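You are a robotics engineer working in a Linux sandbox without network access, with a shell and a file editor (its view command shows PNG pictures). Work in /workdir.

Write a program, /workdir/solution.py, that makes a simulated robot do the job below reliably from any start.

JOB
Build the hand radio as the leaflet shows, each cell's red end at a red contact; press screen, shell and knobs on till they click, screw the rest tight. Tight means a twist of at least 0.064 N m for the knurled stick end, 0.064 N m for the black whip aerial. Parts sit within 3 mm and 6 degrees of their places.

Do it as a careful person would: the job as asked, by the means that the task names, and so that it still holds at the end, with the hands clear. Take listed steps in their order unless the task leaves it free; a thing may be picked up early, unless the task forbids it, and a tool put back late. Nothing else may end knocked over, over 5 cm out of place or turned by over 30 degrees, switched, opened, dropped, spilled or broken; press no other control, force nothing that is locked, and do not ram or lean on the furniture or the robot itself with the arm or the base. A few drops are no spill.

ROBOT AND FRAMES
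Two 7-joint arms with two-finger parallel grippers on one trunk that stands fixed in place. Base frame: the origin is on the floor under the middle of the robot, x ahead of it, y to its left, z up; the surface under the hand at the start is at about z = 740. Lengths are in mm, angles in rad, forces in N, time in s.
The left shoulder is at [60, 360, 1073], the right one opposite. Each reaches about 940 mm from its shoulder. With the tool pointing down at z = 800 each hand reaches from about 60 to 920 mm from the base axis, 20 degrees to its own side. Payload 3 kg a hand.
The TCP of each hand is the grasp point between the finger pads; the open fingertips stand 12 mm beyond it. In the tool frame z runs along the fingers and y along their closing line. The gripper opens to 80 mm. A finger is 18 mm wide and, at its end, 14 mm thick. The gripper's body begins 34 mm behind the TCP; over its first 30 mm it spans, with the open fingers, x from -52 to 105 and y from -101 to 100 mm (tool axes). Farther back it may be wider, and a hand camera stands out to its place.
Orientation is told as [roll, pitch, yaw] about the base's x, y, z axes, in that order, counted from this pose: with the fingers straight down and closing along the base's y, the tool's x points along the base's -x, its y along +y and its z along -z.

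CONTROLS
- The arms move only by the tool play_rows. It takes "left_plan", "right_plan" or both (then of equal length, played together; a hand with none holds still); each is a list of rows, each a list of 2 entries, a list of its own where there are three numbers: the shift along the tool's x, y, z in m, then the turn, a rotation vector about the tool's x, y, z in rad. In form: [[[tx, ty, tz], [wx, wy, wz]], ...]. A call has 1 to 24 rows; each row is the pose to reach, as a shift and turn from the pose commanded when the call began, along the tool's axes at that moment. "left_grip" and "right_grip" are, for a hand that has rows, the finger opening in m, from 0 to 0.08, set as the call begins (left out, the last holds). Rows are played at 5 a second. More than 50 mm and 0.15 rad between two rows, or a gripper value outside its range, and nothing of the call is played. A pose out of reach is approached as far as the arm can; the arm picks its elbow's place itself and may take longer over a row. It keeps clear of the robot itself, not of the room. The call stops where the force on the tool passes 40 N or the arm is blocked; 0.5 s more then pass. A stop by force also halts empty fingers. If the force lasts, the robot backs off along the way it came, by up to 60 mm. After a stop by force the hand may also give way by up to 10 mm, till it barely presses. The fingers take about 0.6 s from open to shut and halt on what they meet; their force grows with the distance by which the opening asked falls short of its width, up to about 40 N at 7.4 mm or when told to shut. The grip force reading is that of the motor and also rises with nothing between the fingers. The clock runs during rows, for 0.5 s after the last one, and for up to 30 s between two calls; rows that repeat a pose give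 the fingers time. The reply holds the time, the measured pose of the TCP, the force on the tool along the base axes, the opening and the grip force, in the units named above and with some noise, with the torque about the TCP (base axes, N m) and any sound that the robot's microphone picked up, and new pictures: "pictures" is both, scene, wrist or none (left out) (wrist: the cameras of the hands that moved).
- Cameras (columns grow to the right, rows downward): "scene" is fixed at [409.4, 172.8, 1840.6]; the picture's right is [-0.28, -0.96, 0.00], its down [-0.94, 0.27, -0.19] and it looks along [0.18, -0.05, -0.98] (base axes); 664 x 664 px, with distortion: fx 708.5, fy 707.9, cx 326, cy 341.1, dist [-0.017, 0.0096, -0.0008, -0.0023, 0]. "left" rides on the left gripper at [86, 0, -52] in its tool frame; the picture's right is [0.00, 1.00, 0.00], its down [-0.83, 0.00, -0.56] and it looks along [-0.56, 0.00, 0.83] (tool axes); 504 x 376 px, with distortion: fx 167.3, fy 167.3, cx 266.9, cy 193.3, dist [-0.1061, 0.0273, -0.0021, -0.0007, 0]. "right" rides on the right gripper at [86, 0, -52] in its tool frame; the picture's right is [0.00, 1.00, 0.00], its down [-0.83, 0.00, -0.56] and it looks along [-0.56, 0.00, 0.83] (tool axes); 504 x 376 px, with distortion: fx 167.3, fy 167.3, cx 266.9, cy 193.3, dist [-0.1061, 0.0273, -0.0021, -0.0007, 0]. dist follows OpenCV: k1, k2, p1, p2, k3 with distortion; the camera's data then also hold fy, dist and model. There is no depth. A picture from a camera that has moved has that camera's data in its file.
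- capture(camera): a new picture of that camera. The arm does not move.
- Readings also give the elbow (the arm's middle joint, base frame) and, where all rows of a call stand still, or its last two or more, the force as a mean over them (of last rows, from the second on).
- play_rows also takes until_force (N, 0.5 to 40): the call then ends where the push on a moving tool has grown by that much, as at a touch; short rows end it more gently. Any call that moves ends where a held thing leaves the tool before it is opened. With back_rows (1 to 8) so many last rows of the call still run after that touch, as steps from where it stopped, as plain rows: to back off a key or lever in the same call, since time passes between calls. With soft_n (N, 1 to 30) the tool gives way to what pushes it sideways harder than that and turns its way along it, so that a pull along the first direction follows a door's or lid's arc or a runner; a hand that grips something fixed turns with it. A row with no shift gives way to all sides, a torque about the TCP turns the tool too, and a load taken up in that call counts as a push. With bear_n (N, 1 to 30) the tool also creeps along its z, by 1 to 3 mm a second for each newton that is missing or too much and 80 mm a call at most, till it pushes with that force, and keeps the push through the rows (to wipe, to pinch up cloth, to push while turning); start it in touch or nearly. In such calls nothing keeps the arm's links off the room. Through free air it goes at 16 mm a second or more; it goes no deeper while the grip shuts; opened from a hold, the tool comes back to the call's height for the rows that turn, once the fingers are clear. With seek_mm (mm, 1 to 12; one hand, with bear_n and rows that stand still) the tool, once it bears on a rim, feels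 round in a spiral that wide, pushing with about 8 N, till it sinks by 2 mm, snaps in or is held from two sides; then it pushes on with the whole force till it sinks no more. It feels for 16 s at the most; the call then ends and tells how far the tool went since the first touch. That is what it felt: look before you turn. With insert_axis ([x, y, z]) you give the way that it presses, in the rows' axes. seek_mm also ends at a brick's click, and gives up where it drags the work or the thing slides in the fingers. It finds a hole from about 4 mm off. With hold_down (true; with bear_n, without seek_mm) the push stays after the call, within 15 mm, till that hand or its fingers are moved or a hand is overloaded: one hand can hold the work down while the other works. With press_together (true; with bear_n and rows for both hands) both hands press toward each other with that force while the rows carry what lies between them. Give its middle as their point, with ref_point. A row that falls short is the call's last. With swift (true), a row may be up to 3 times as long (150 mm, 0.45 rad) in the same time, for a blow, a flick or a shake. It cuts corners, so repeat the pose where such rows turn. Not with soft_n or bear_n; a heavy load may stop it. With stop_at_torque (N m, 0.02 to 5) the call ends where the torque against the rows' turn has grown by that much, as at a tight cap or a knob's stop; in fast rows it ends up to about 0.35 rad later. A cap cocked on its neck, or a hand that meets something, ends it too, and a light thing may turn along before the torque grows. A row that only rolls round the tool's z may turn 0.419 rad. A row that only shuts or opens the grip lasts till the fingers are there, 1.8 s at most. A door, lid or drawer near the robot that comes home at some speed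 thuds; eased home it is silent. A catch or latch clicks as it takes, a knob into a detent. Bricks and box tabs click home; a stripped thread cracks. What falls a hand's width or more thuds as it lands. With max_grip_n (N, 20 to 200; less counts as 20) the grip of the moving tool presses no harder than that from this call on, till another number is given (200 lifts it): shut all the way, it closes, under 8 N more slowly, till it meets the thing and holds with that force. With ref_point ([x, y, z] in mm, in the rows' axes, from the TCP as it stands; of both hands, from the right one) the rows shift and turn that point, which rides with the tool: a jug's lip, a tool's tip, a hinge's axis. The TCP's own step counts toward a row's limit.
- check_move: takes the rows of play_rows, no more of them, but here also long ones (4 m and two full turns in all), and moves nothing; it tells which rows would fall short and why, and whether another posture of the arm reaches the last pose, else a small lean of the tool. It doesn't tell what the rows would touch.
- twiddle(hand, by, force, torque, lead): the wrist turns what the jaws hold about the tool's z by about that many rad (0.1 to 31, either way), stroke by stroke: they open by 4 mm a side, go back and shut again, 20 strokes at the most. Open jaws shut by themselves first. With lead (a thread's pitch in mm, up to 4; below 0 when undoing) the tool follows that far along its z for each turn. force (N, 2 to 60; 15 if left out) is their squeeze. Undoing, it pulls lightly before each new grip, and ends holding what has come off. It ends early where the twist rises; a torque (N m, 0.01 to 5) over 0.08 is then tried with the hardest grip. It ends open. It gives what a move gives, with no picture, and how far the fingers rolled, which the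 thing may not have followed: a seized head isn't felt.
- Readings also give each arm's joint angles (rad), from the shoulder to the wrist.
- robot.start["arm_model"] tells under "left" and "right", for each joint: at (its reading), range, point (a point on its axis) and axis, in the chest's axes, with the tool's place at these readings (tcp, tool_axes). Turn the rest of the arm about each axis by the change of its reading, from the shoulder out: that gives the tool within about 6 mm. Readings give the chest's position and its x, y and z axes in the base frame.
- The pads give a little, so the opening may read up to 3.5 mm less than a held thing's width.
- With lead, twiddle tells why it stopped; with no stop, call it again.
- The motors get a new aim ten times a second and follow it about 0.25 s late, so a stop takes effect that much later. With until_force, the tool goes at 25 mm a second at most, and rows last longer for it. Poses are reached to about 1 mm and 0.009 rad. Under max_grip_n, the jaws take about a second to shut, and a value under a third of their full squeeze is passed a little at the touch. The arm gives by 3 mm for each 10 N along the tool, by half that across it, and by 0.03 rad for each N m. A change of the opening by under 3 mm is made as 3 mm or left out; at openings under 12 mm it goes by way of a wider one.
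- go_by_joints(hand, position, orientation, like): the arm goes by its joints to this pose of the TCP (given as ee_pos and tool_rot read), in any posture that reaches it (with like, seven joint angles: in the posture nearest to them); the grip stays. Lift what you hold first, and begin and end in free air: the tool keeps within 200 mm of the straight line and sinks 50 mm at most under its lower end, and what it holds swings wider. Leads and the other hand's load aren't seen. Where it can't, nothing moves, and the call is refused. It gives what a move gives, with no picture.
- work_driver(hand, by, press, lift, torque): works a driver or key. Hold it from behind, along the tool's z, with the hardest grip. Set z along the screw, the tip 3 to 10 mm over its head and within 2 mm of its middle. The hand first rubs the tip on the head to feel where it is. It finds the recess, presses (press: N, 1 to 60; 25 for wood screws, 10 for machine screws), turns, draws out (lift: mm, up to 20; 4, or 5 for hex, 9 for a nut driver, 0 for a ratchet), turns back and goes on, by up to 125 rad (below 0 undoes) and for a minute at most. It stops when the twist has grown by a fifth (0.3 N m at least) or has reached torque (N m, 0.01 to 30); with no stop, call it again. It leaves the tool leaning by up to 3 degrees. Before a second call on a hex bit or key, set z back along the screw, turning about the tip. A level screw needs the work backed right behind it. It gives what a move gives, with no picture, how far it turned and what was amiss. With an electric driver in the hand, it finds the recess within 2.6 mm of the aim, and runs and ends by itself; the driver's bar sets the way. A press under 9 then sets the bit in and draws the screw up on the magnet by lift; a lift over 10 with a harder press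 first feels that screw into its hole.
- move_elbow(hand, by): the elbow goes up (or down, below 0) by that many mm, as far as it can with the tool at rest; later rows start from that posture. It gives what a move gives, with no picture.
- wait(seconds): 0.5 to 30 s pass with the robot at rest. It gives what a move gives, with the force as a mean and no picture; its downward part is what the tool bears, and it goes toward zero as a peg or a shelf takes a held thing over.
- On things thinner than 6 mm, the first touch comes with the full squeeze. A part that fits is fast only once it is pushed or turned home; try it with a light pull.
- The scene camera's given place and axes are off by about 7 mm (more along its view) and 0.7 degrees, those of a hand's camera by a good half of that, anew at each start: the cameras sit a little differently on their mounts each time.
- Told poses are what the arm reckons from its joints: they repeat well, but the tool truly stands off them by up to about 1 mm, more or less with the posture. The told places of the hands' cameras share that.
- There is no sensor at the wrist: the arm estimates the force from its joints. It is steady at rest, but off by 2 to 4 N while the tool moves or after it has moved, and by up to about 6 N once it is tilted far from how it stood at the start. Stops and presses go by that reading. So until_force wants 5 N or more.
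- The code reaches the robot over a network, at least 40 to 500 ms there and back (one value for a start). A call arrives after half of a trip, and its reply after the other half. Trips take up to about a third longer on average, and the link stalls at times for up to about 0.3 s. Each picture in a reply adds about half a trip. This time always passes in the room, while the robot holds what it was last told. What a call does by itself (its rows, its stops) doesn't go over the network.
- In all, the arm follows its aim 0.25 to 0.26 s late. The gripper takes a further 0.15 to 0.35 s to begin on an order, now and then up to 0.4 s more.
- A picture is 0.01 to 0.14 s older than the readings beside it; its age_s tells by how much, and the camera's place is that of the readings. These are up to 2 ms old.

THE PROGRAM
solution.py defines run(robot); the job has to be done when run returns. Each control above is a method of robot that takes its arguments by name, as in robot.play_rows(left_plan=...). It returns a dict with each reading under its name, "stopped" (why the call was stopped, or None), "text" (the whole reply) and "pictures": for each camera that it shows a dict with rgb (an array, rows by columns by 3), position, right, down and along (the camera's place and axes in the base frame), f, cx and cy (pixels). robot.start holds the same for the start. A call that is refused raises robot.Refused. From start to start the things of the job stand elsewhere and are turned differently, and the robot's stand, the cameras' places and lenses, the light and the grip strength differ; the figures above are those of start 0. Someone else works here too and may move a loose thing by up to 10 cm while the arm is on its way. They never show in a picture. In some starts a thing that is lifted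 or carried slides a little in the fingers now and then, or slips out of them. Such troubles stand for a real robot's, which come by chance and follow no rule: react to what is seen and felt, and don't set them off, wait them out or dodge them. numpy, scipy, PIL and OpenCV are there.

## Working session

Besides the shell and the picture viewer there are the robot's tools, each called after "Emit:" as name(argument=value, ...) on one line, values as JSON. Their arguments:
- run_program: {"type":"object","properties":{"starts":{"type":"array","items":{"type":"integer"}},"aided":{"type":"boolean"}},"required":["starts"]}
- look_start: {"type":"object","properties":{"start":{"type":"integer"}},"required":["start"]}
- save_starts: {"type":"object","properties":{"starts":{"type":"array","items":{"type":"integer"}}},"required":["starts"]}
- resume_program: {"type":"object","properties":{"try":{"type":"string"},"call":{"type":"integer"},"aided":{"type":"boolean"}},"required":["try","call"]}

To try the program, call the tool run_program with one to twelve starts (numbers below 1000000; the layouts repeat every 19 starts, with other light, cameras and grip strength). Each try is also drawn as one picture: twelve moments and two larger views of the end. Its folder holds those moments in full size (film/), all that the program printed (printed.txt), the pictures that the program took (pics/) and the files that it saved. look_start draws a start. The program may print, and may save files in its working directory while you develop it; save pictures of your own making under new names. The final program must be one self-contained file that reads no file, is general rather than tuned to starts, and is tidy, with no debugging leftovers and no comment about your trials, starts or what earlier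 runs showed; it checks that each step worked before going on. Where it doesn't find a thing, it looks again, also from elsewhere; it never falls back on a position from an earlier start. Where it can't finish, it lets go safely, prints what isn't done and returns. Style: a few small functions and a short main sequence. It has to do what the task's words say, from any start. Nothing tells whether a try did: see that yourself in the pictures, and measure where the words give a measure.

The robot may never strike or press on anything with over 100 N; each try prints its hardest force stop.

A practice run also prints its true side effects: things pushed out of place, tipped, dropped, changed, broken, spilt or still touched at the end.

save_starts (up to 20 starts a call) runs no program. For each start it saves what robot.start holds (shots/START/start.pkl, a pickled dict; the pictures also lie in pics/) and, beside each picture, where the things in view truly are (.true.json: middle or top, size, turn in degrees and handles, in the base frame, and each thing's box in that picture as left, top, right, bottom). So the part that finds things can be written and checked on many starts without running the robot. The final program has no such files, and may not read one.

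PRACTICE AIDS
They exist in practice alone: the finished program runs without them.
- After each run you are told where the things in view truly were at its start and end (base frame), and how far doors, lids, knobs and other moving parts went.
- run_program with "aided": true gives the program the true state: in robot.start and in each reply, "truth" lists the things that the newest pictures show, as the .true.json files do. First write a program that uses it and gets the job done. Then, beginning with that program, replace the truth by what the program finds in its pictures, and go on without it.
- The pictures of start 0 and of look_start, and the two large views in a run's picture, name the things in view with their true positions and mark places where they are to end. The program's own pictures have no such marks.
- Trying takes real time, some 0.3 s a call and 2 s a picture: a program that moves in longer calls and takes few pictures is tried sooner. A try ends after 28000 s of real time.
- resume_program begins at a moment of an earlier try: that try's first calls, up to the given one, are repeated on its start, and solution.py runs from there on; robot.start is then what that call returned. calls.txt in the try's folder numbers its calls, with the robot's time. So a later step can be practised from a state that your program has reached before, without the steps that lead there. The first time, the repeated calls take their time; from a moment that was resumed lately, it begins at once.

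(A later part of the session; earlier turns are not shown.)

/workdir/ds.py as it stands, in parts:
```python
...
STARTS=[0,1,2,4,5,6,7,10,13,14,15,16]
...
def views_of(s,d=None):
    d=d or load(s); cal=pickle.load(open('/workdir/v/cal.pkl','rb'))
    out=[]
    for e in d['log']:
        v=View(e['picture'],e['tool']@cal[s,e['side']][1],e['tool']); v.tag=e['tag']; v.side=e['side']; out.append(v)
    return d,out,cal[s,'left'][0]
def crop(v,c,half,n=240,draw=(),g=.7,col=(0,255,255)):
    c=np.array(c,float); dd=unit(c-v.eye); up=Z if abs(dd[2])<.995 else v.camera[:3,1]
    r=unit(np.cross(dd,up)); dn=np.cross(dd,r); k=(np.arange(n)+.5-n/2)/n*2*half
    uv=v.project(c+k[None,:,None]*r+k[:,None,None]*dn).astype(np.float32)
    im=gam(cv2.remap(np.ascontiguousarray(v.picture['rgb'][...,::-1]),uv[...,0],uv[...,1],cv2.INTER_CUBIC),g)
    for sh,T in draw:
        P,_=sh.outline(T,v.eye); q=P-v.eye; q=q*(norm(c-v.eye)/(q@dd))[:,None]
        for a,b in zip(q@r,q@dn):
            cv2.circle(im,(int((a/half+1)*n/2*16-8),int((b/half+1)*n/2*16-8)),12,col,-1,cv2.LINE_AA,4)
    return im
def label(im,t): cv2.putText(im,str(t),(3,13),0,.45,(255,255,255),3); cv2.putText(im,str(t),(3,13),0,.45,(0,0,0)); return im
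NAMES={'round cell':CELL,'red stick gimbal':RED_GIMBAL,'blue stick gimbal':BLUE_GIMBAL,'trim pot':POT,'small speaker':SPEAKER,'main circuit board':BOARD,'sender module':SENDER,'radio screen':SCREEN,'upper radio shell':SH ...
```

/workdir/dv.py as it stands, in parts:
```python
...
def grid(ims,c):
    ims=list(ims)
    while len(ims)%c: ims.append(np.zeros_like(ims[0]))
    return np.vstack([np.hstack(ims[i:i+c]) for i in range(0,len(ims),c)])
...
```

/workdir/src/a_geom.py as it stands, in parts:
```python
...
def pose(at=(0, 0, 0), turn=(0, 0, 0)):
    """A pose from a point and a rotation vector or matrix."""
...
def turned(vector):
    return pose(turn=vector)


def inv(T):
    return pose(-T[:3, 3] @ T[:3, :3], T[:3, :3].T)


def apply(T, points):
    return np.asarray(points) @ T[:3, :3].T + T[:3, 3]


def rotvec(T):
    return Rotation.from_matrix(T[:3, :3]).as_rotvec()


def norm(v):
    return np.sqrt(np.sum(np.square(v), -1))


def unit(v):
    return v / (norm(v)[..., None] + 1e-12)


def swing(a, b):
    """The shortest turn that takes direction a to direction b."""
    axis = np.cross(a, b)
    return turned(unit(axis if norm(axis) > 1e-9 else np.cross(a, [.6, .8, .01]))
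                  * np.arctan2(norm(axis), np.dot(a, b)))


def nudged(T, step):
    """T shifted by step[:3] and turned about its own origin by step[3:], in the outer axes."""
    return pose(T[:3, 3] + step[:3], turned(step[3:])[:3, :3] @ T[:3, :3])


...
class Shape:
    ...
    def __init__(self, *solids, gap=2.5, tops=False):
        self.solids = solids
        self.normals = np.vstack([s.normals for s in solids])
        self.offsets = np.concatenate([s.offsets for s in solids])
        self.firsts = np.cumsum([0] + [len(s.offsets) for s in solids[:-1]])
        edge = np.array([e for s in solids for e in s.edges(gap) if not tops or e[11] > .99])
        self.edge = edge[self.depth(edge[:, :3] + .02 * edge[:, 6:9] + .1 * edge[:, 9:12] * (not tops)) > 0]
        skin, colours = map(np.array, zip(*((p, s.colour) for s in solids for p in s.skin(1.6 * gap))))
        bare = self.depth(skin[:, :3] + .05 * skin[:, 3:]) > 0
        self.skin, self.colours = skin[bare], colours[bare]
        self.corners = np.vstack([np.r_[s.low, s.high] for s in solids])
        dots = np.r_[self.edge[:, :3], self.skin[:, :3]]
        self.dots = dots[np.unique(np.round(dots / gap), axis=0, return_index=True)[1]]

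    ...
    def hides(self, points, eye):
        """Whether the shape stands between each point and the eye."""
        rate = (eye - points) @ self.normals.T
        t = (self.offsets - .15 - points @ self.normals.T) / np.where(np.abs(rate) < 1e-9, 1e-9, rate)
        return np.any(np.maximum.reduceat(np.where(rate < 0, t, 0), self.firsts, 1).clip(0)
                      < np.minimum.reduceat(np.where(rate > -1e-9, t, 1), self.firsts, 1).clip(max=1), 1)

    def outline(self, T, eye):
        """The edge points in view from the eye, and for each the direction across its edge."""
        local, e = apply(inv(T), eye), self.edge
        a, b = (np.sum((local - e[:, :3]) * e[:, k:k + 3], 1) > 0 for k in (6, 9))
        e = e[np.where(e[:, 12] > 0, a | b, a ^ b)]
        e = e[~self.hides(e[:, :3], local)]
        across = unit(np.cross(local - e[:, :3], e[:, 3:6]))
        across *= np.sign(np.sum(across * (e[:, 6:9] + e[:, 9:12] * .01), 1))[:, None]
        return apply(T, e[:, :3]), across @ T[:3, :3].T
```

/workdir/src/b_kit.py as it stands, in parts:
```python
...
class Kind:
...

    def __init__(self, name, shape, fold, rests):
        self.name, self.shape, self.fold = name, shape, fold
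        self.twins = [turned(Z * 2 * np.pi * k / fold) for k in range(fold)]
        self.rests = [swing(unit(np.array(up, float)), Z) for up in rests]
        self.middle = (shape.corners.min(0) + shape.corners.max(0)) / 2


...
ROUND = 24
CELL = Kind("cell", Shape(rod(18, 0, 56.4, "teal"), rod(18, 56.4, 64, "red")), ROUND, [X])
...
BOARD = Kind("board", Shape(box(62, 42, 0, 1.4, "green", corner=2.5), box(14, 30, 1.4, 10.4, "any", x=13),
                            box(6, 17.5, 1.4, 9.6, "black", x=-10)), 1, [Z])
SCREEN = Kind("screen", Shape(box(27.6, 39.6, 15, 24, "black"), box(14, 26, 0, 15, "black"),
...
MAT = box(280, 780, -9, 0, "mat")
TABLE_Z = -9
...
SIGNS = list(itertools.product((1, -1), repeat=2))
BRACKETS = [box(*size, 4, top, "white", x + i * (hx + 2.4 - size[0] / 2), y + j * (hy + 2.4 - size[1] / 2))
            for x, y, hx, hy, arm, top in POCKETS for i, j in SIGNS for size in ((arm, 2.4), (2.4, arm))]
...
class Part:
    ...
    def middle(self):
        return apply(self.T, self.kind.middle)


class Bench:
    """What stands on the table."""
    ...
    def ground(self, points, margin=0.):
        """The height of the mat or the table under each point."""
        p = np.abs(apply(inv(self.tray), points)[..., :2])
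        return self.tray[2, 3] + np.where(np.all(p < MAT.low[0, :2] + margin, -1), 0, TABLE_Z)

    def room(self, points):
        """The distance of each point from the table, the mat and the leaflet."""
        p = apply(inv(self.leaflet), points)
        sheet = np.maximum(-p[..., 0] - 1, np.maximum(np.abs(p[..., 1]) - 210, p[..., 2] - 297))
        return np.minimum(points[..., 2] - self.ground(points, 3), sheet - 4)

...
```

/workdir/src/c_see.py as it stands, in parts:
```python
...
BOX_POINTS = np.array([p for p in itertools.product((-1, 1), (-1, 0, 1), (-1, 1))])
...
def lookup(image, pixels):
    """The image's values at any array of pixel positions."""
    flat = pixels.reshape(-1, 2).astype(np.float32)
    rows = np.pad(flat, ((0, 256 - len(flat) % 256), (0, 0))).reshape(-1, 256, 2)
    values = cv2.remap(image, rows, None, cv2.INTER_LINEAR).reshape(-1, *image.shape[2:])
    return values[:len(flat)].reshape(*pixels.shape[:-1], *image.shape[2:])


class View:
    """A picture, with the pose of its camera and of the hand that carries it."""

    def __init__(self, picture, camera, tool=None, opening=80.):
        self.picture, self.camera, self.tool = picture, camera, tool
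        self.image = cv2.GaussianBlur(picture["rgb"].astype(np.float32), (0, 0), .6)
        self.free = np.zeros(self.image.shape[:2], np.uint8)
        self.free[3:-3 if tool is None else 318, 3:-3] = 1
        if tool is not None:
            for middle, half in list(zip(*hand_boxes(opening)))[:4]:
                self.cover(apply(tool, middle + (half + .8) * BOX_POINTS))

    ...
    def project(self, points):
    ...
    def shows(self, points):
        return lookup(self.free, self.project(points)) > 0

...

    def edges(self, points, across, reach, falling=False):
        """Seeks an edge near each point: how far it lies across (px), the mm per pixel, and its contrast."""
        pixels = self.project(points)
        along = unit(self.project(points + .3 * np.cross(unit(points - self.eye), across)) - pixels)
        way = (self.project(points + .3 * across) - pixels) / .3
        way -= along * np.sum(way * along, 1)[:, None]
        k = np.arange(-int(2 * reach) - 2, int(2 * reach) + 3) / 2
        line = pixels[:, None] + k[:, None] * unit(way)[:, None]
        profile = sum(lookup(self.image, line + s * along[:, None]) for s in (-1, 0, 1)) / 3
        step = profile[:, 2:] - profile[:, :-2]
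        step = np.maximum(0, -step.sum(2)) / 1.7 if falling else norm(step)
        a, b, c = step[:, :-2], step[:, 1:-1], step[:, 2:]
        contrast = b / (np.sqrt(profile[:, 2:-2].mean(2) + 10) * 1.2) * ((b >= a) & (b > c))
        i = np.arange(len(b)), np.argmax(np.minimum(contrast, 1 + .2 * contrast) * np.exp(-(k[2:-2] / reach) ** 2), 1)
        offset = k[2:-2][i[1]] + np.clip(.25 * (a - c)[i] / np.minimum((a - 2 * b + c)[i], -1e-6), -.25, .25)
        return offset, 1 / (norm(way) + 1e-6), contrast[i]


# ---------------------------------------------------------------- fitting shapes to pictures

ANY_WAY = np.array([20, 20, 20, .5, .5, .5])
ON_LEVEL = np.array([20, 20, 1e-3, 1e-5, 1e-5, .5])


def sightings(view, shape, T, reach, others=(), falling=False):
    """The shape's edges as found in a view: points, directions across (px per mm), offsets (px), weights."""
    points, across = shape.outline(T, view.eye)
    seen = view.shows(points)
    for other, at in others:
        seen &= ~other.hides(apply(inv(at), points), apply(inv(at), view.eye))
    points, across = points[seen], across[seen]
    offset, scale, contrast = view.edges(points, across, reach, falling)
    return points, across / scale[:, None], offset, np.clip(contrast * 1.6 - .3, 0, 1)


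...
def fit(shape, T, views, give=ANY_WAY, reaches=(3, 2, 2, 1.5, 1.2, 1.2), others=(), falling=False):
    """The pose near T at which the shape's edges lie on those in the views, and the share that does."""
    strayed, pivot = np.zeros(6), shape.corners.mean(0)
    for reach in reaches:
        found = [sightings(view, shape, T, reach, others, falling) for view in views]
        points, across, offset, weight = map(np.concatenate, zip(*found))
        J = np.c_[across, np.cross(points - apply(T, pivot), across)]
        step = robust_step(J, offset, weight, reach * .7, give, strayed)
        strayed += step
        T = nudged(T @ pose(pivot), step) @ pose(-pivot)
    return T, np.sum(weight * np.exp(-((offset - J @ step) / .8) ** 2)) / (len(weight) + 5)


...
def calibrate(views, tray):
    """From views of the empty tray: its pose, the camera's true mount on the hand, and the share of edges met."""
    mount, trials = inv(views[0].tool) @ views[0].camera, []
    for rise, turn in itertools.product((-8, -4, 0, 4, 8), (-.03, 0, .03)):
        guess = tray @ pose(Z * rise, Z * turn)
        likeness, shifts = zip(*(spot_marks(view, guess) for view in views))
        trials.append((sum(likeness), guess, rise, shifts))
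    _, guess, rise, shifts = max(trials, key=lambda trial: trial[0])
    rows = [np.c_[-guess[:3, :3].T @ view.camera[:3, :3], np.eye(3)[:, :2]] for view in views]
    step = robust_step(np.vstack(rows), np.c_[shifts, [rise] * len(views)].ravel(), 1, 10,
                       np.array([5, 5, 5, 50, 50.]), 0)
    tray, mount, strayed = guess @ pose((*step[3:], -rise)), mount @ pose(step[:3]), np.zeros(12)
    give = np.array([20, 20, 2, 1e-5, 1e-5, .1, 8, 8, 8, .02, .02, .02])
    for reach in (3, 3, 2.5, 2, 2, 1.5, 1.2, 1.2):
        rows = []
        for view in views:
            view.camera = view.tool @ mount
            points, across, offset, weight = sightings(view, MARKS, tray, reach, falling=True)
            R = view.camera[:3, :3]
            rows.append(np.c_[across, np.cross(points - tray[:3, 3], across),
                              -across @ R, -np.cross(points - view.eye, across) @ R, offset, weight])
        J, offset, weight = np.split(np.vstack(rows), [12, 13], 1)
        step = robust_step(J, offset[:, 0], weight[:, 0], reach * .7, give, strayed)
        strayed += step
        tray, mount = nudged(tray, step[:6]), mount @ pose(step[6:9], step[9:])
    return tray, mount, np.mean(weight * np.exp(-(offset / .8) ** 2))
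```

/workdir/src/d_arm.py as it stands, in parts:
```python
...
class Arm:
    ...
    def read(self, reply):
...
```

View /workdir/v/a.png

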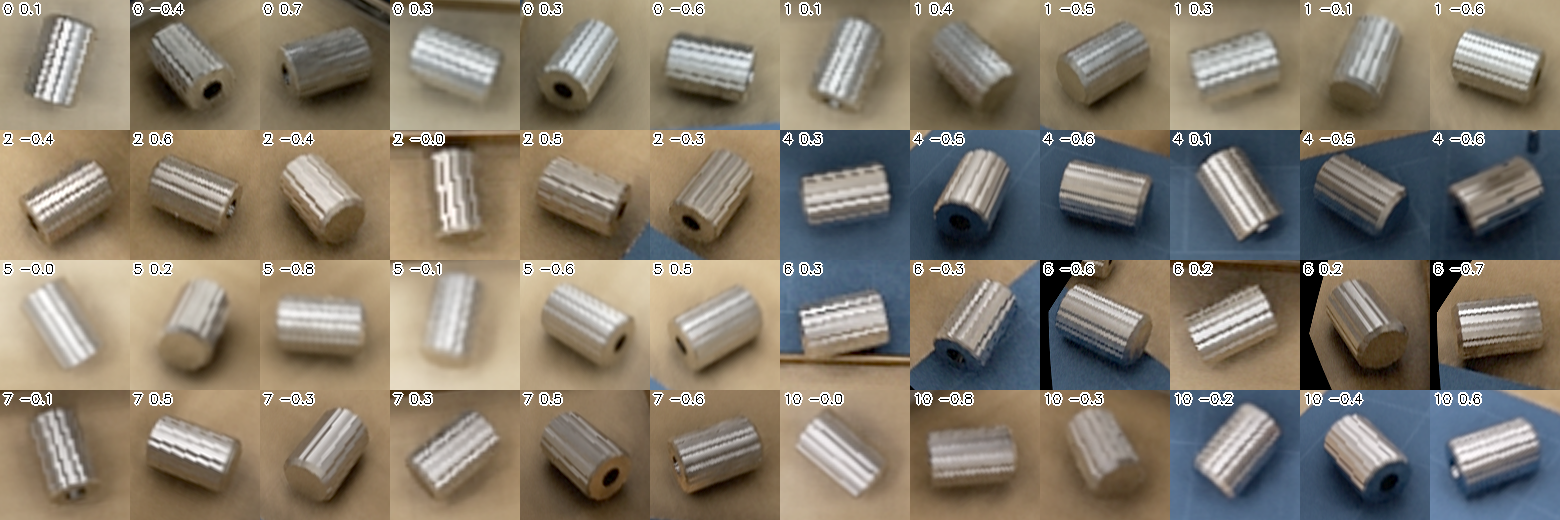

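```bash
cd /workdir && python3 - <<'E'
s=open('/workdir/src/c_see.py').read()
s=s.replace('''class View:
    """A picture, with''','''# Ranges of log(red / green), log(blue / green) and log(brightness).
COLOURS = {
    "teal": (-2, -.55, -.2, .1, 0, 9), "red": (.6, 3, -.33, .3, 0, 9), "orange": (.48, 1.3, -1.3, -.45, 0, 9),
    "green": (-1.2, -.33, -.9, -.25, 0, 9), "blue": (-1, -.15, .48, 2, 0, 9), "brass": (.12, .5, -2, -.6, 0, 9),
    "mint": (-.26, -.1, -.28, -.08, 4.1, 9), "white": (-.08, .08, -.13, .05, 4.9, 9),
    "black": (-.4, .3, -.4, .35, 0, 3.45), "steel": (-.4, .25, -.45, .3, 3.8, 9), "khaki": (0, .3, -.7, -.15, 3.6, 9)}


class View:
    """A picture, with''')
s=s.replace('''        self.free = np.zeros''','''        self.maps = {}
        self.free = np.zeros''')
s=s.replace('''    def edges(self, points, across''','''    def likeness(self, colour):
        """For each pixel, 0 to 255: how well it fits the colour's name."""
        if colour not in self.maps:
            r, g, b = cv2.split(cv2.log(self.image + 10))
            low, high = np.reshape(COLOURS[colour], (3, 2)).T.tolist()
            miss = sum(np.square((v - v.clip(lo, hi)) / soft)
                       for v, lo, hi, soft in zip((r - g, b - g, (r + g + b) / 3), low, high, (.08, .08, .25)))
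            self.maps[colour] = (255 / (1 + miss) ** 2).astype(np.uint8)
        return self.maps[colour]

    def slopes(self):
        """For each of eight directions and each pixel, 0 to 255: how clearly an edge runs across it there."""
        if "slopes" not in self.maps:
            gx, gy = (cv2.Sobel(self.image, -1, k, 1 - k, scale=1 / 8) for k in (1, 0))
            xx, xy, yy = (cv2.transform(a * b, np.ones((1, 3))) for a, b in ((gx, gx), (gx, gy), (gy, gy)))
            contrast = np.sqrt((xx + yy) / (cv2.transform(self.image, np.ones((1, 3)) / 3) + 10)) / 1.2
            clear = np.clip(contrast * 1.6 - .3, 0, 1) * (contrast > .7 * cv2.dilate(contrast, None)) * self.free
            angle = np.arctan2(2 * xy, xx - yy)
            self.maps["slopes"] = np.array([cv2.blur(cv2.dilate(
                (255 * clear * np.clip(2.2 * np.cos(angle - k * np.pi / 4) - 1.05, 0, 1)).astype(np.uint8),
                None), (3, 3)) for k in range(8)])
        return self.maps["slopes"]

    def edges(self, points, across''')
s+='''

# ---------------------------------------------------------------- finding parts

def facing(shape, T, view):
    """The surface points of known colour that face a view, and their colours."""
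    skin, eye = shape.skin, apply(inv(T), view.eye)
    seen = (np.sum(unit(eye - skin[:, :3]) * skin[:, 3:], 1) > .2) & np.isin(shape.colours, list(COLOURS))
    seen[seen] = ~shape.hides(skin[seen, :3], eye)
    return apply(T, skin[seen, :3]), shape.colours[seen]


def hue_share(shape, T, views, others=()):
    """The share of the shape's surface that shows the right colour."""
    shares = []
    for view in views:
        points, colours = facing(shape, T, view)
        seen = unhidden(view, points, others)
        for colour in set(colours):
            shares += list(lookup(view.likeness(colour), view.project(points[seen & (colours == colour)])) / 255)
    return np.sum(shares) / (len(shares) + 1)


def best_shift(shape, T, views, shifts):
    """Which of the shifts best lays the shape on the edges and colours in the views, and how well."""
    edge, hue = 0, 0
    for view in views:
        height, width = view.free.shape
        middle = apply(T, shape.middle)
        slide = np.rint(view.project(middle + shifts) - view.project(middle)).astype(int) @ [1, width]
        points, across = (rows[::len(rows) // 50 + 1] for rows in shape.outline(T, view.eye))
        skin, colours = (rows[::len(rows) // 25 + 1] for rows in facing(shape, T, view))
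        pixels = view.project(np.r_[points, points + np.cross(unit(points - view.eye), across), skin])
        index, n = np.rint(pixels).astype(int).clip(0, [width - 1, height - 1]) @ [1, width], len(points)
        du, dv = (pixels[n:2 * n] - pixels[:n]).T
        layer = np.rint(np.arctan2(du, -dv) * 8 / np.pi).astype(int) % 8
        edge += view.slopes().take((index[:n] + layer * height * width)[:, None] + slide, mode="clip").mean(0)
        hue += sum(view.likeness(colour).take(index[2 * n:][colours == colour, None] + slide, mode="clip").sum(0)
                   for colour in set(colours)) / (len(colours) + 1)
    score = edge * (hue / len(views) + 60) / len(views) / 255 / 315
    return score.max(), pose(shifts[score.argmax()]) @ T


def postures(kind, spot, bench):
    """Every way in which a part may rest at a spot: level, or leaning on the edge of the mat."""
    local, leans = apply(inv(bench.tray), spot), [np.eye(4)]
    for k in (0, 1):
        outside = np.abs(local[:2]) - MAT.low[0, :2]
        if abs(outside[k]) < kind.shape.size / 2 + 4 and outside[1 - k] < 15:
            axis = np.cross(Z, bench.tray[:3, k]) * np.sign(local[k])
            leans += [turned(axis * angle) for angle in (.17, .34, .6) if np.sin(angle) * kind.shape.size < 19]
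    count = 36 if kind.shape.size > 50 else 24
    for rest, lean, lift in itertools.product(kind.rests, leans, kind.lifts):
        for k in range(-(-count // kind.fold) if abs(rest[2, 2]) > .99 else count):
            T = pose(spot) @ lean @ turned(Z * 2 * np.pi * k / count) @ rest @ pose(-kind.shape.middle)
            yield pose(Z * (lift - bench.hover(kind.shape, T))) @ T


def judge(kind, T, views, bench, others=()):
    """Fits a resting part from a first guess; gives how sure the fit is, and the pose."""
    T, share = fit(kind.shape, T, views, others=others)
    afloat = min(abs(bench.hover(kind.shape, T) - lift) for lift in kind.lifts)
    return share * (.25 + .75 * hue_share(kind.shape, T, views, others)) / (1 + (afloat / 5) ** 2), T


def match(kind, spot, views, bench, reach=12, others=()):
    """The best fit of a kind of part that rests near a spot: how sure it is, and the pose."""
    spot = np.r_[spot[:2], bench.ground(spot) + 10]
    views = sorted((v for v in views if v.shows(spot + 12 * BOX_POINTS).mean() > .7),
                   key=lambda v: norm(v.eye - spot))[:3]
    if not views:
        return 0, pose(spot)
    steps = np.arange(-reach, reach + 1, 2.)
    shifts = np.array([(x, y, 0) for x in steps for y in steps])
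    guesses = sorted((best_shift(kind.shape, T, views, shifts) for T in postures(kind, spot, bench)),
                     key=lambda guess: -guess[0])
    picked = []
    for score, T in guesses:
        if len(picked) < 6 and score > .7 * guesses[0][0] and all(kind.apart(T, P) > 3 for P in picked):
            picked.append(T)
    return max((judge(kind, T, views, bench, others) for T in picked), key=lambda f: f[0], default=(0, pose(spot)))
'''
s=s.replace('''def sightings(view''','''def unhidden(view, points, others):
    """Which points the view shows with none of the other things, given as shape and pose, before them."""
    seen = view.shows(points)
    for shape, T in others:
        seen &= ~shape.hides(apply(inv(T), points), apply(inv(T), view.eye))
    return seen


def sightings(view''')
s=s.replace('''    seen = view.shows(points)
    for other, at in others:
        seen &= ~other.hides(apply(inv(at), points), apply(inv(at), view.eye))
''','''    seen = unhidden(view, points, others)
''')
s=s.replace("strayed, pivot = np.zeros(6), shape.corners.mean(0)","strayed, pivot = np.zeros(6), shape.middle")
open('/workdir/src/c_see.py','w').write(s)
s=open('/workdir/src/a_geom.py').read()
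s=s.replace('''        dots = np.r_[self.edge''','''        self.middle = (self.corners.min(0) + self.corners.max(0)) / 2
        self.size = np.ptp(self.corners, axis=0).max()
        dots = np.r_[self.edge''')
open('/workdir/src/a_geom.py','w').write(s)
s=open('/workdir/src/b_kit.py').read()
s=s.replace('''fold, rests):
        self.name, self.shape, self.fold = name, shape, fold''','''fold, rests, lifts=(0,)):
        self.name, self.shape, self.fold, self.lifts = name, shape, fold, lifts''')
s=s.replace('''        self.middle = (shape.corners.min(0) + shape.corners.max(0)) / 2
''','''
    def apart(self, A, B):
        """About how far two poses of such a part lie from each other."""
        middle, turn = self.shape.middle, A[:3, :3].T @ B[:3, :3]
        cosine = max(np.sum(turn * twin[:3, :3]) - 1 for twin in self.twins) / 2
        return norm(apply(A, middle) - apply(B, middle)) + np.arccos(np.clip(cosine, -1, 1)) * self.shape.size / 2
''')
s=s.replace('x=-10)), 1, [Z])','x=-10)), 1, [Z], lifts=(0, 7))').replace('self.kind.middle','self.kind.shape.middle')
s=s.replace('''    def room(self''','''    def hover(self, shape, T):
        """How far a thing's lowest point is above the ground under it."""
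        points = apply(T, shape.dots)
        return np.min(points[:, 2] - self.ground(points, -1))

    def room(self''')
open('/workdir/src/b_kit.py','w').write(s)
E
cat > t5.py <<'E'
from ds import *
import time
mode=sys.argv[1]; rng=np.random.default_rng(0); ims=[]; res={}; T0={}
for s in STARTS[int(sys.argv[2])::2]:
    d,vs,tray=views_of(s); B=Bench(tray); line=''
    for i,t in enumerate(d['truth']):
        K=NAMES[t['name']]; c=np.array(t['centre']); V=[v for v in vs if v.tag==i] if mode=='close' else [v for v in vs if v.tag in('survey','tray')]
        t0=time.process_time()
        sc,T=match(K,c+np.r_[rng.uniform(-6,6,2),0],V,B)
        T0.setdefault(K.name,[]).append(time.process_time()-t0)
        tilt=np.degrees(np.arccos(T[2,2])); err=apply(T,K.shape.middle)-c
        res.setdefault(K.name,[]).append(sc)
        if norm(err)>2 or (K is not CELL and abs(tilt-t['tilt'])>4) or sc<.3:
            print(s,K.name,round(sc,2),err,round(tilt),t['tilt'])
            V=sorted([v for v in V if v.shows(c)],key=lambda v:norm(v.eye-c))
            ims+=[label(crop(v,c,K.shape.size*.8,170,[(K.shape,T)]),f'{s} {sc:.2f}') for v in V[:3]]
for k in res: print(k,np.sort(res[k])[[0,len(res[k])//2]],'t',np.mean(T0[k]).round(2))
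if ims: cv2.imwrite(f'v/a{sys.argv[2]}.png',grid(ims[:72],9))
E
export OMP_NUM_THREADS=1; (python3 t5.py close 0 > v/o0 & python3 t5.py close 1 > v/o1; wait; cat v/o0 v/o1)
```

```text
0 cell 0.7 [ 0.76  1.81 -0.45] 90 3
1 red gimbal 0.29 [-0.45  0.03  0.81] 17 12Traceback (most recent call last):
  File "/workdir/t5.py", line 15, in <module>
    V=sorted([v for v in V if v.shows(c)],key=lambda v:norm(v.eye-c))
                              ~~~~~~~^^^
  File "/workdir/src/c_see.py", line 72, in shows
    return lookup(self.free, self.project(points)) > 0
           ~~~~~~^^^^^^^^^^^^^^^^^^^^^^^^^^^^^^^^^
  File "/workdir/src/c_see.py", line 30, in lookup
    return values[:len(flat)].reshape(*pixels.shape[:-1], *image.shape[2:])
           ~~~~~~~~~~~~~~~~~~~~~~~~~~^^^^^^^^^^^^^^^^^^^^^^^^^^^^^^^^^^^^^^
TypeError: reshape() takes exactly 1 argument (0 given)
Traceback (most recent call last):
  File "/workdir/t5.py", line 15, in <module>
    V=sorted([v for v in V if v.shows(c)],key=lambda v:norm(v.eye-c))
                              ~~~~~~~^^^
  File "/workdir/src/c_see.py", line 72, in shows
    return lookup(self.free, self.project(points)) > 0
           ~~~~~~^^^^^^^^^^^^^^^^^^^^^^^^^^^^^^^^^
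  File "/workdir/src/c_see.py", line 30, in lookup
    return values[:len(flat)].reshape(*pixels.shape[:-1], *image.shape[2:])
           ~~~~~~~~~~~~~~~~~~~~~~~~~~^^^^^^^^^^^^^^^^^^^^^^^^^^^^^^^^^^^^^^
TypeError: reshape() takes exactly 1 argument (0 given)
```

```bash
cd /workdir && sed -i 's/reshape(\*pixels.shape\[:-1\], \*image.shape\[2:\])/reshape(pixels.shape[:-1] + image.shape[2:])/' src/c_see.py && export OMP_NUM_THREADS=1; time (python3 t5.py close 0 > v/o0 & python3 t5.py close 1 > v/o1; wait; cat v/o0 v/o1)
```

```text
0 cell 0.7 [ 0.76  1.81 -0.45] 90 3
2 stick end 0.47 [-0.15  0.05 -0.66] 94 90
7 sender 0.15 [ -1.21 -11.84  -4.64] 97 0
13 screen 0.29 [ 0.27 -0.33 -0.56] 64 65
13 knob 0.22 [-1.88 -0.   -2.54] 86 39
13 stick end 0.44 [-0.51 -0.96 -1.02] 85 80
cell [0.46 0.59] t 0.15
red gimbal [0.32 0.5 ] t 0.27
pot [0.5 0.6] t 0.26
blue gimbal [0.39 0.49] t 0.19
speaker [0.51 0.63] t 0.07
board [0.52 0.61] t 0.18
sender [0.15 0.48] t 0.36
screen [0.29 0.5 ] t 0.29
upper shell [0.66 0.78] t 0.21
knob [0.22 0.57] t 0.1
stick end [0.38 0.47] t 0.12
aerial [0.3  0.35] t 0.16
1 red gimbal 0.29 [-0.45  0.03  0.81] 17 12
1 screen 0.45 [2.11 0.38 0.18] 0 0
4 stick end 0.36 [ 0.63  0.16 -0.42] 85 90
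4 aerial 0.32 [-0.93 -0.31 -2.33] 1 0
6 cell 0.33 [-0.57  2.15 -0.03] 99 30
6 red gimbal 0.28 [-1.63  1.04 -0.81] 1 0
6 knob 0.51 [0.01 0.29 0.11] 5 0
14 red gimbal 0.06 [ 5.21 -1.91 -2.93] 78 16
14 knob 0.29 [-0.53  1.61  1.28] 3 0
14 aerial 0.3 [-0.09  0.84  2.03] 1 0
16 stick end 0.34 [-1.61  0.8  -2.59] 91 90
cell [0.33 0.55] t 0.16
red gimbal [0.06 0.42] t 0.24
pot [0.4  0.54] t 0.26
blue gimbal [0.35 0.42] t 0.21
speaker [0.44 0.56] t 0.09
board [0.54 0.59] t 0.18
sender [0.39 0.51] t 0.36
screen [0.43 0.52] t 0.35
upper shell [0.73 0.76] t 0.19
knob [0.29 0.58] t 0.08
stick end [0.34 0.43] t 0.12
aerial [0.3  0.35] t 0.17
real	0m19.547s
user	0m37.941s
sys	0m0.823s
```

```bash
cd /workdir && python3 -c "
import cv2,numpy as np
cv2.imwrite('v/a.png',np.vstack([cv2.imread('v/a0.png'),cv2.imread('v/a1.png')]))"
```

```text
(no output)
```

View /workdir/v/a.png

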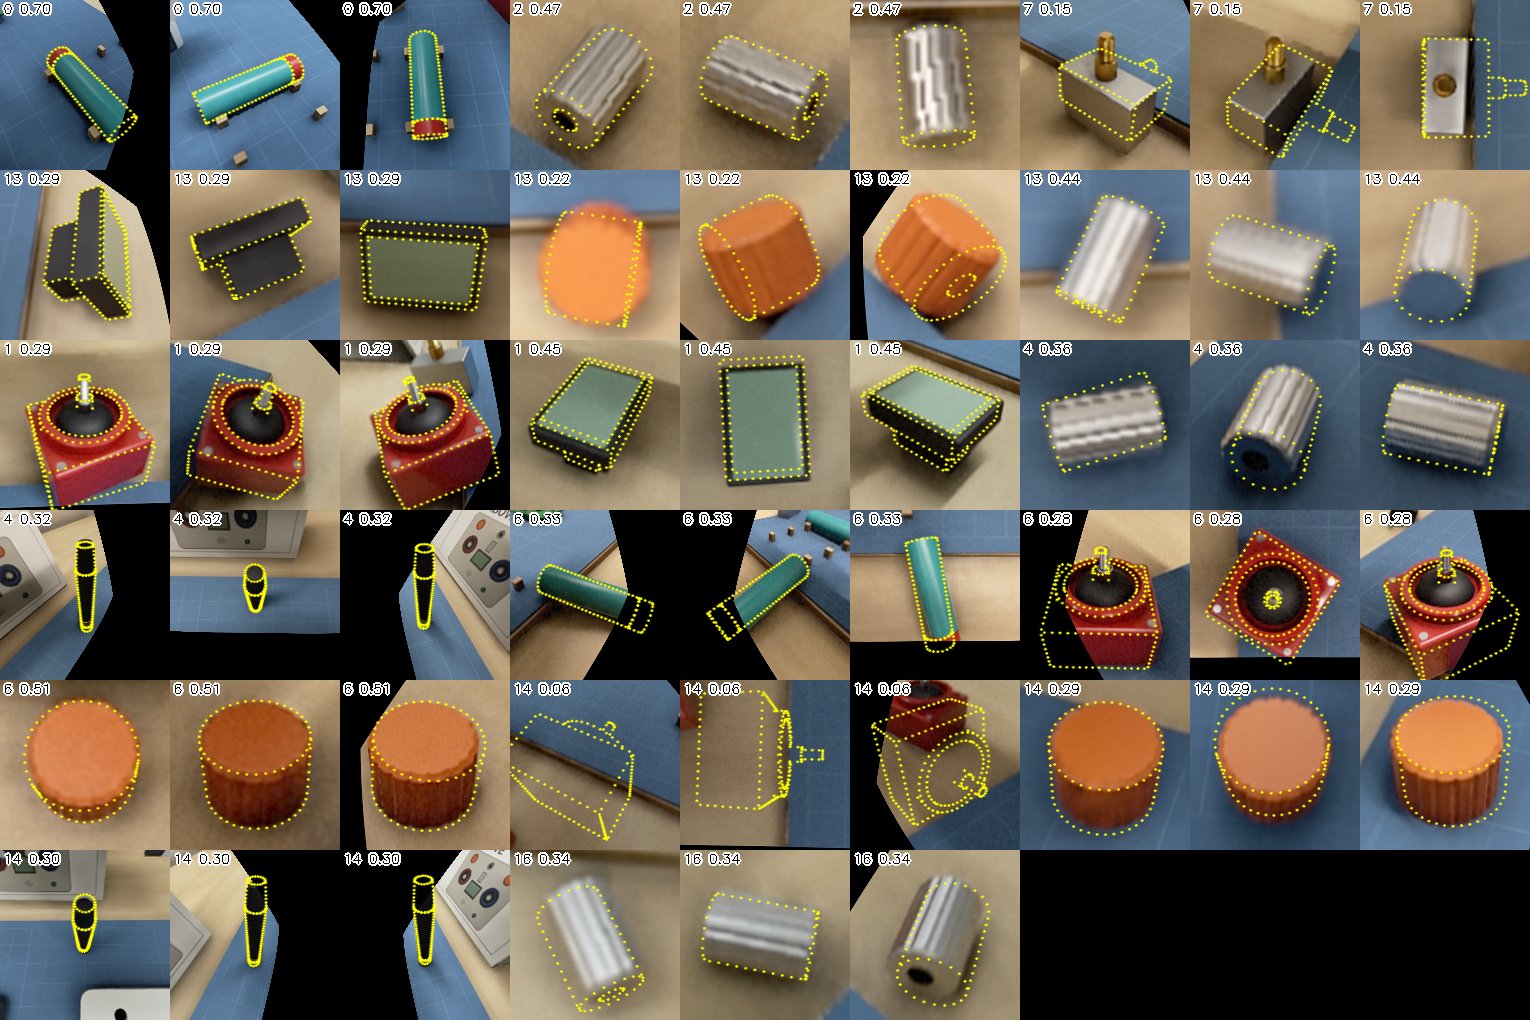

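```bash
cd /workdir && python3 - <<'E'
s=open('/workdir/src/a_geom.py').read()
s=s.replace('''        edge = np.array([e for s in solids for e in s.edges(gap) if not tops or e[11] > .99])
''','''        edge = np.array([(*e, k) for k, s in enumerate(solids) for e in s.edges(gap) if not tops or e[11] > .99])
        self.palette = np.array([s.colour for s in solids])
''')
s=s.replace('''and for each the direction across its edge."""''','''the outward direction across the edge, and the colour inside."""''')
s=s.replace('''        e = e[np.where(e[:, 12] > 0, a | b, a ^ b)]
''','''        e = np.c_[e, a ^ b][np.where(e[:, 12] > 0, a | b, a ^ b)]
''')
s=s.replace("e[:, 9:12] * .01), 1))[:, None]\n        return apply(T, e[:, :3]), across @ T[:3, :3].T","e[:, 9:12] * e[:, 14:]), 1))[:, None]\n        return apply(T, e[:, :3]), across @ T[:3, :3].T, self.palette[e[:, 13].astype(int)]")
open('/workdir/src/a_geom.py','w').write(s)
s=open('/workdir/src/c_see.py').read()
i=s.index('    def edges(self, points, across'); j=s.index('# ---------------------------------------------------------------- fitting')
s=s[:i]+'''    def edges(self, points, across, colours, reach):
        """Seeks an edge near each point: how far it lies across (px), the mm per pixel, and how clear it is."""
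        pixels = self.project(points)
        along = unit(self.project(points + .3 * np.cross(unit(points - self.eye), across)) - pixels)
        way = (self.project(points + .3 * across) - pixels) / .3
        way -= along * np.sum(way * along, 1)[:, None]
        k = np.arange(-int(2 * reach) - 2, int(2 * reach) + 3) / 2
        line = pixels[:, None] + k[:, None] * unit(way)[:, None]
        profile = sum(lookup(self.image, line + s * along[:, None]) for s in (-1, 0, 1)) / 3
        step = profile[:, 2:] - profile[:, :-2]
        step = np.where(colours[:, None] == "mark", np.maximum(0, -step.sum(2)) / 1.7, norm(step))
        a, b, c = step[:, :-2], step[:, 1:-1], step[:, 2:]
        contrast = b / (np.sqrt(profile[:, 2:-2].mean(2) + 10) * 1.2) * ((b >= a) & (b > c))
        hue = np.ones_like(contrast)
        for colour in set(colours) & set(COLOURS):
            inside = (line[:, 2:-2] - 1.8 * unit(way)[:, None])[colours == colour]
            hue[colours == colour] = .3 + .7 * lookup(self.likeness(colour), inside) / 255
        merit = np.minimum(contrast, 1 + .2 * contrast) * hue * np.exp(-(k[2:-2] / reach) ** 2)
        i = np.arange(len(b)), merit.argmax(1)
        offset = k[2:-2][i[1]] + np.clip(.25 * (a - c)[i] / np.minimum((a - 2 * b + c)[i], -1e-6), -.25, .25)
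        return offset, 1 / (norm(way) + 1e-6), np.clip(contrast[i] * 1.6 - .3, 0, 1) * hue[i]


'''+s[j:]
s=s.replace(", others=(), falling=False):",", others=()):").replace("others, falling)","others)").replace(", reach, falling=True)",", reach)")
s=s.replace('''    points, across = shape.outline(T, view.eye)
    seen = unhidden(view, points, others)
    points, across = points[seen], across[seen]
    offset, scale, contrast = view.edges(points, across, reach, falling)
    return points, across / scale[:, None], offset, np.clip(contrast * 1.6 - .3, 0, 1)''','''    points, across, colours = shape.outline(T, view.eye)
    seen = unhidden(view, points, others)
    offset, scale, weight = view.edges(points[seen], across[seen], colours[seen], reach)
    return points[seen], across[seen] / scale[:, None], offset, weight''')
s=s.replace("points, across = (rows[::len","points, across, _ = (rows[::len")
i=s.index('def postures(')
s=s[:i]+'''def postures(kind, spot, bench):
    """Every way in which a part may rest at a spot: level, or leaning on the edge of the mat."""
    local, leans = apply(inv(bench.tray), spot), [np.eye(4)]
    outside = np.abs(local[:2]) - MAT.low[0, :2]
    for k in (0, 1):
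        if abs(outside[k]) < kind.shape.size / 2 + 8 and outside[1 - k] < 15:
            axis = np.cross(Z, bench.tray[:3, k]) * np.sign(local[k])
            leans += [turned(axis * angle) for angle in (.17, .34, .6) if np.sin(angle) * kind.shape.size < 19]
    count = 36 if kind.shape.size > 40 else 24
    for rest, lean in itertools.product(kind.rests, leans):
        for k in range(-(-count // kind.fold) if abs(rest[2, 2]) > .99 else count):
            yield pose(spot) @ lean @ turned(Z * 2 * np.pi * k / count) @ rest @ pose(-kind.shape.middle)


def levelled(kind, T):
    """The nearest pose in which the part would rest on level ground, and by how much that turns it."""
    up = max((rest[2, :3] @ twin[:3, :3] for rest in kind.rests for twin in kind.twins), key=lambda u: u @ T[2, :3])
    if kind.fold == ROUND and abs(up[2]) < .1:
        up = unit(T[2, :3] * [1, 1, 0])
    turn = rotvec(swing(T[:3, :3] @ up, Z))
    return nudged(T @ pose(kind.shape.middle), np.r_[0, 0, 0, turn]) @ pose(-kind.shape.middle), norm(turn)


def judge(kind, T, views, bench, others=()):
    """Fits a resting part from a first guess, level if it can be; gives how sure the fit is, and the pose."""
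    fits = [(*fit(kind.shape, T, views, others=others), .85)]
    for guess in T, fits[0][0]:
        level, turn = levelled(kind, guess)
        if turn < .15:
            drop = min((bench.hover(kind.shape, level) - lift for lift in kind.lifts), key=abs)
            fits.append((*fit(kind.shape, pose(-Z * drop) @ level, views, ON_LEVEL, others=others), 1))
    T, share, trust = max(fits, key=lambda f: f[1] * f[2])
    afloat = min(abs(bench.hover(kind.shape, T) - lift) for lift in kind.lifts)
    return share * trust * (.25 + .75 * hue_share(kind.shape, T, views, others)) / (1 + (afloat / 5) ** 2), T


def match(kind, spot, views, bench, reach=12, others=()):
    """The best fit of a kind of part that rests near a spot: how sure it is, and the pose."""
    spot = np.r_[spot[:2], bench.ground(spot) + 10]
    views = sorted((v for v in views if v.shows(spot + 12 * BOX_POINTS).mean() > .7),
                   key=lambda v: norm(v.eye - spot))[:3]
    steps = np.arange(-reach, reach + 1, 1.5)
    grid = np.array([(x, y, 0) for x in steps for y in steps if np.hypot(x, y) < reach + 1])
    guesses, picked = [], []
    for T, lift in itertools.product(postures(kind, spot, bench) if views else (), kind.lifts):
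        shifts = grid + np.outer(lift - bench.hover(kind.shape, T, grid), Z)
        guesses.append(best_shift(kind.shape, T, views, shifts))
    guesses.sort(key=lambda guess: -guess[0])
    for score, T in guesses:
        if len(picked) < 6 and score > .7 * guesses[0][0] and all(kind.apart(T, P) > 3 for P in picked):
            picked.append(T)
    return max((judge(kind, T, views, bench, others) for T in picked), key=lambda f: f[0], default=(0, pose(spot)))
'''
s=s.replace("ON_LEVEL = np.array([20, 20, 1e-3, 1e-5, 1e-5, .5])","ON_LEVEL = np.array([20, 20, .15, 1e-5, 1e-5, .5])")
open('/workdir/src/c_see.py','w').write(s)
s=open('/workdir/src/b_kit.py').read()
s=s.replace('''    def hover(self, shape, T):
        """How far a thing's lowest point is above the ground under it."""
        points = apply(T, shape.dots)
        return np.min(points[:, 2] - self.ground(points, -1))
''','''    def hover(self, shape, T, shifts=np.zeros(3)):
        """How far a thing, at each of the shifts, is above the ground under it."""
        points = apply(T, shape.dots)
        low = points[np.argsort(points[:, 2])[:np.sum(points[:, 2] < points[:, 2].min() - TABLE_Z)]]
        points = low[::len(low) // 60 + 1] + shifts[..., None, :]
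        return np.min(points[..., 2] - self.ground(points, -1), -1)
''')
i=s.index('BRACKETS ='); j=s.index('MARKS =')
s=s[:i]+s[i:j].replace('"white"','"mark"')+s[j:]
open('/workdir/src/b_kit.py','w').write(s)
s=open('/workdir/ds.py').read().replace("P,_=sh.outline(T,v.eye)","P=sh.outline(T,v.eye)[0]")
open('/workdir/ds.py','w').write(s)
E
export OMP_NUM_THREADS=1; time (python3 t5.py close 0 > v/o0 & python3 t5.py close 1 > v/o1; wait; cat v/o0 v/o1)
```

```text
0 cell 0.54 [ 0.78  1.86 -0.33] 90 3
0 aerial 0.25 [-0.22  0.35 -0.69] 1 0
2 cell 0.22 [-1.58 -1.76  0.28] 90 99
2 cell 0.48 [0.61 7.99 0.52] 90 3
2 aerial 0.28 [ 0.61 -0.63  1.19] 1 0
5 cell 0.24 [-1.16  0.49 -0.81] 90 9
5 aerial 0.25 [-0.45  0.26 -1.38] 1 0
7 aerial 0.21 [-1.67  0.61  0.85] 0 0
13 screen 0.17 [ 0.23 -0.21 -0.52] 64 65
13 aerial 0.22 [-1.97 -0.43  0.27] 0 0
15 knob 0.39 [ 0.26  1.43 -0.27] 94 86
15 aerial 0.28 [0.58 1.25 1.39] 1 0
cell [0.22 0.44] t 0.29
red gimbal [0.38 0.47] t 0.68
pot [0.47 0.56] t 0.65
blue gimbal [0.36 0.46] t 0.57
speaker [0.43 0.53] t 0.12
board [0.47 0.58] t 0.35
sender [0.35 0.41] t 0.83
screen [0.17 0.4 ] t 0.49
upper shell [0.62 0.73] t 0.37
knob [0.39 0.48] t 0.22
stick end [0.37 0.44] t 0.32
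aerial [0.21 0.25] t 0.31
1 knob 0.51 [-0.17 -0.33  0.02] 90 86
4 cell 0.34 [-1.31  0.43 -1.47] 81 13
4 blue gimbal 0.14 [ 0.47  0.38 -0.2 ] 14 17
4 aerial 0.28 [-0.08 -0.64 -1.98] 2 0
6 blue gimbal 0.3 [-0.71 -0.19 -0.03] 0 0
6 screen 0.28 [ 0.43  0.65 -0.18] 64 65
6 aerial 0.23 [1.13 0.64 0.51] 0 0
10 aerial 0.26 [ 0.94  0.44 -0.55] 1 0
14 cell 0.28 [0.79 1.57 0.95] 90 27
14 red gimbal 0.03 [12.94 -3.93 -2.48] 83 16
14 knob 0.25 [-0.44  1.34  1.33] 0 0
14 aerial 0.2 [-2.3   0.5   1.39] 0 0
16 sender 0.29 [-1.06  0.39 -0.63] 0 0
16 aerial 0.29 [-0.02  0.07 -0.86] 1 0
cell [0.28 0.38] t 0.31
red gimbal [0.03 0.37] t 0.56
pot [0.39 0.54] t 0.69
blue gimbal [0.14 0.37] t 0.57
speaker [0.39 0.53] t 0.14
board [0.48 0.53] t 0.34
sender [0.29 0.45] t 0.82
screen [0.28 0.48] t 0.53
upper shell [0.68 0.72] t 0.41
knob [0.25 0.56] t 0.18
stick end [0.34 0.48] t 0.32
aerial [0.2  0.28] t 0.31/workdir/t5.py:11: RuntimeWarning: invalid value encountered in arccos
  tilt=np.degrees(np.arccos(T[2,2])); err=apply(T,K.shape.middle)-c
/workdir/t5.py:11: RuntimeWarning: invalid value encountered in arccos
  tilt=np.degrees(np.arccos(T[2,2])); err=apply(T,K.shape.middle)-c

real	0m41.827s
user	1m22.265s
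sys	0m0.883s
```

```bash
cd /workdir && python3 -c "
import cv2,numpy as np
cv2.imwrite('v/a.png',np.vstack([cv2.imread('v/a0.png'),cv2.imread('v/a1.png')]))"
```

```text
(no output)
```

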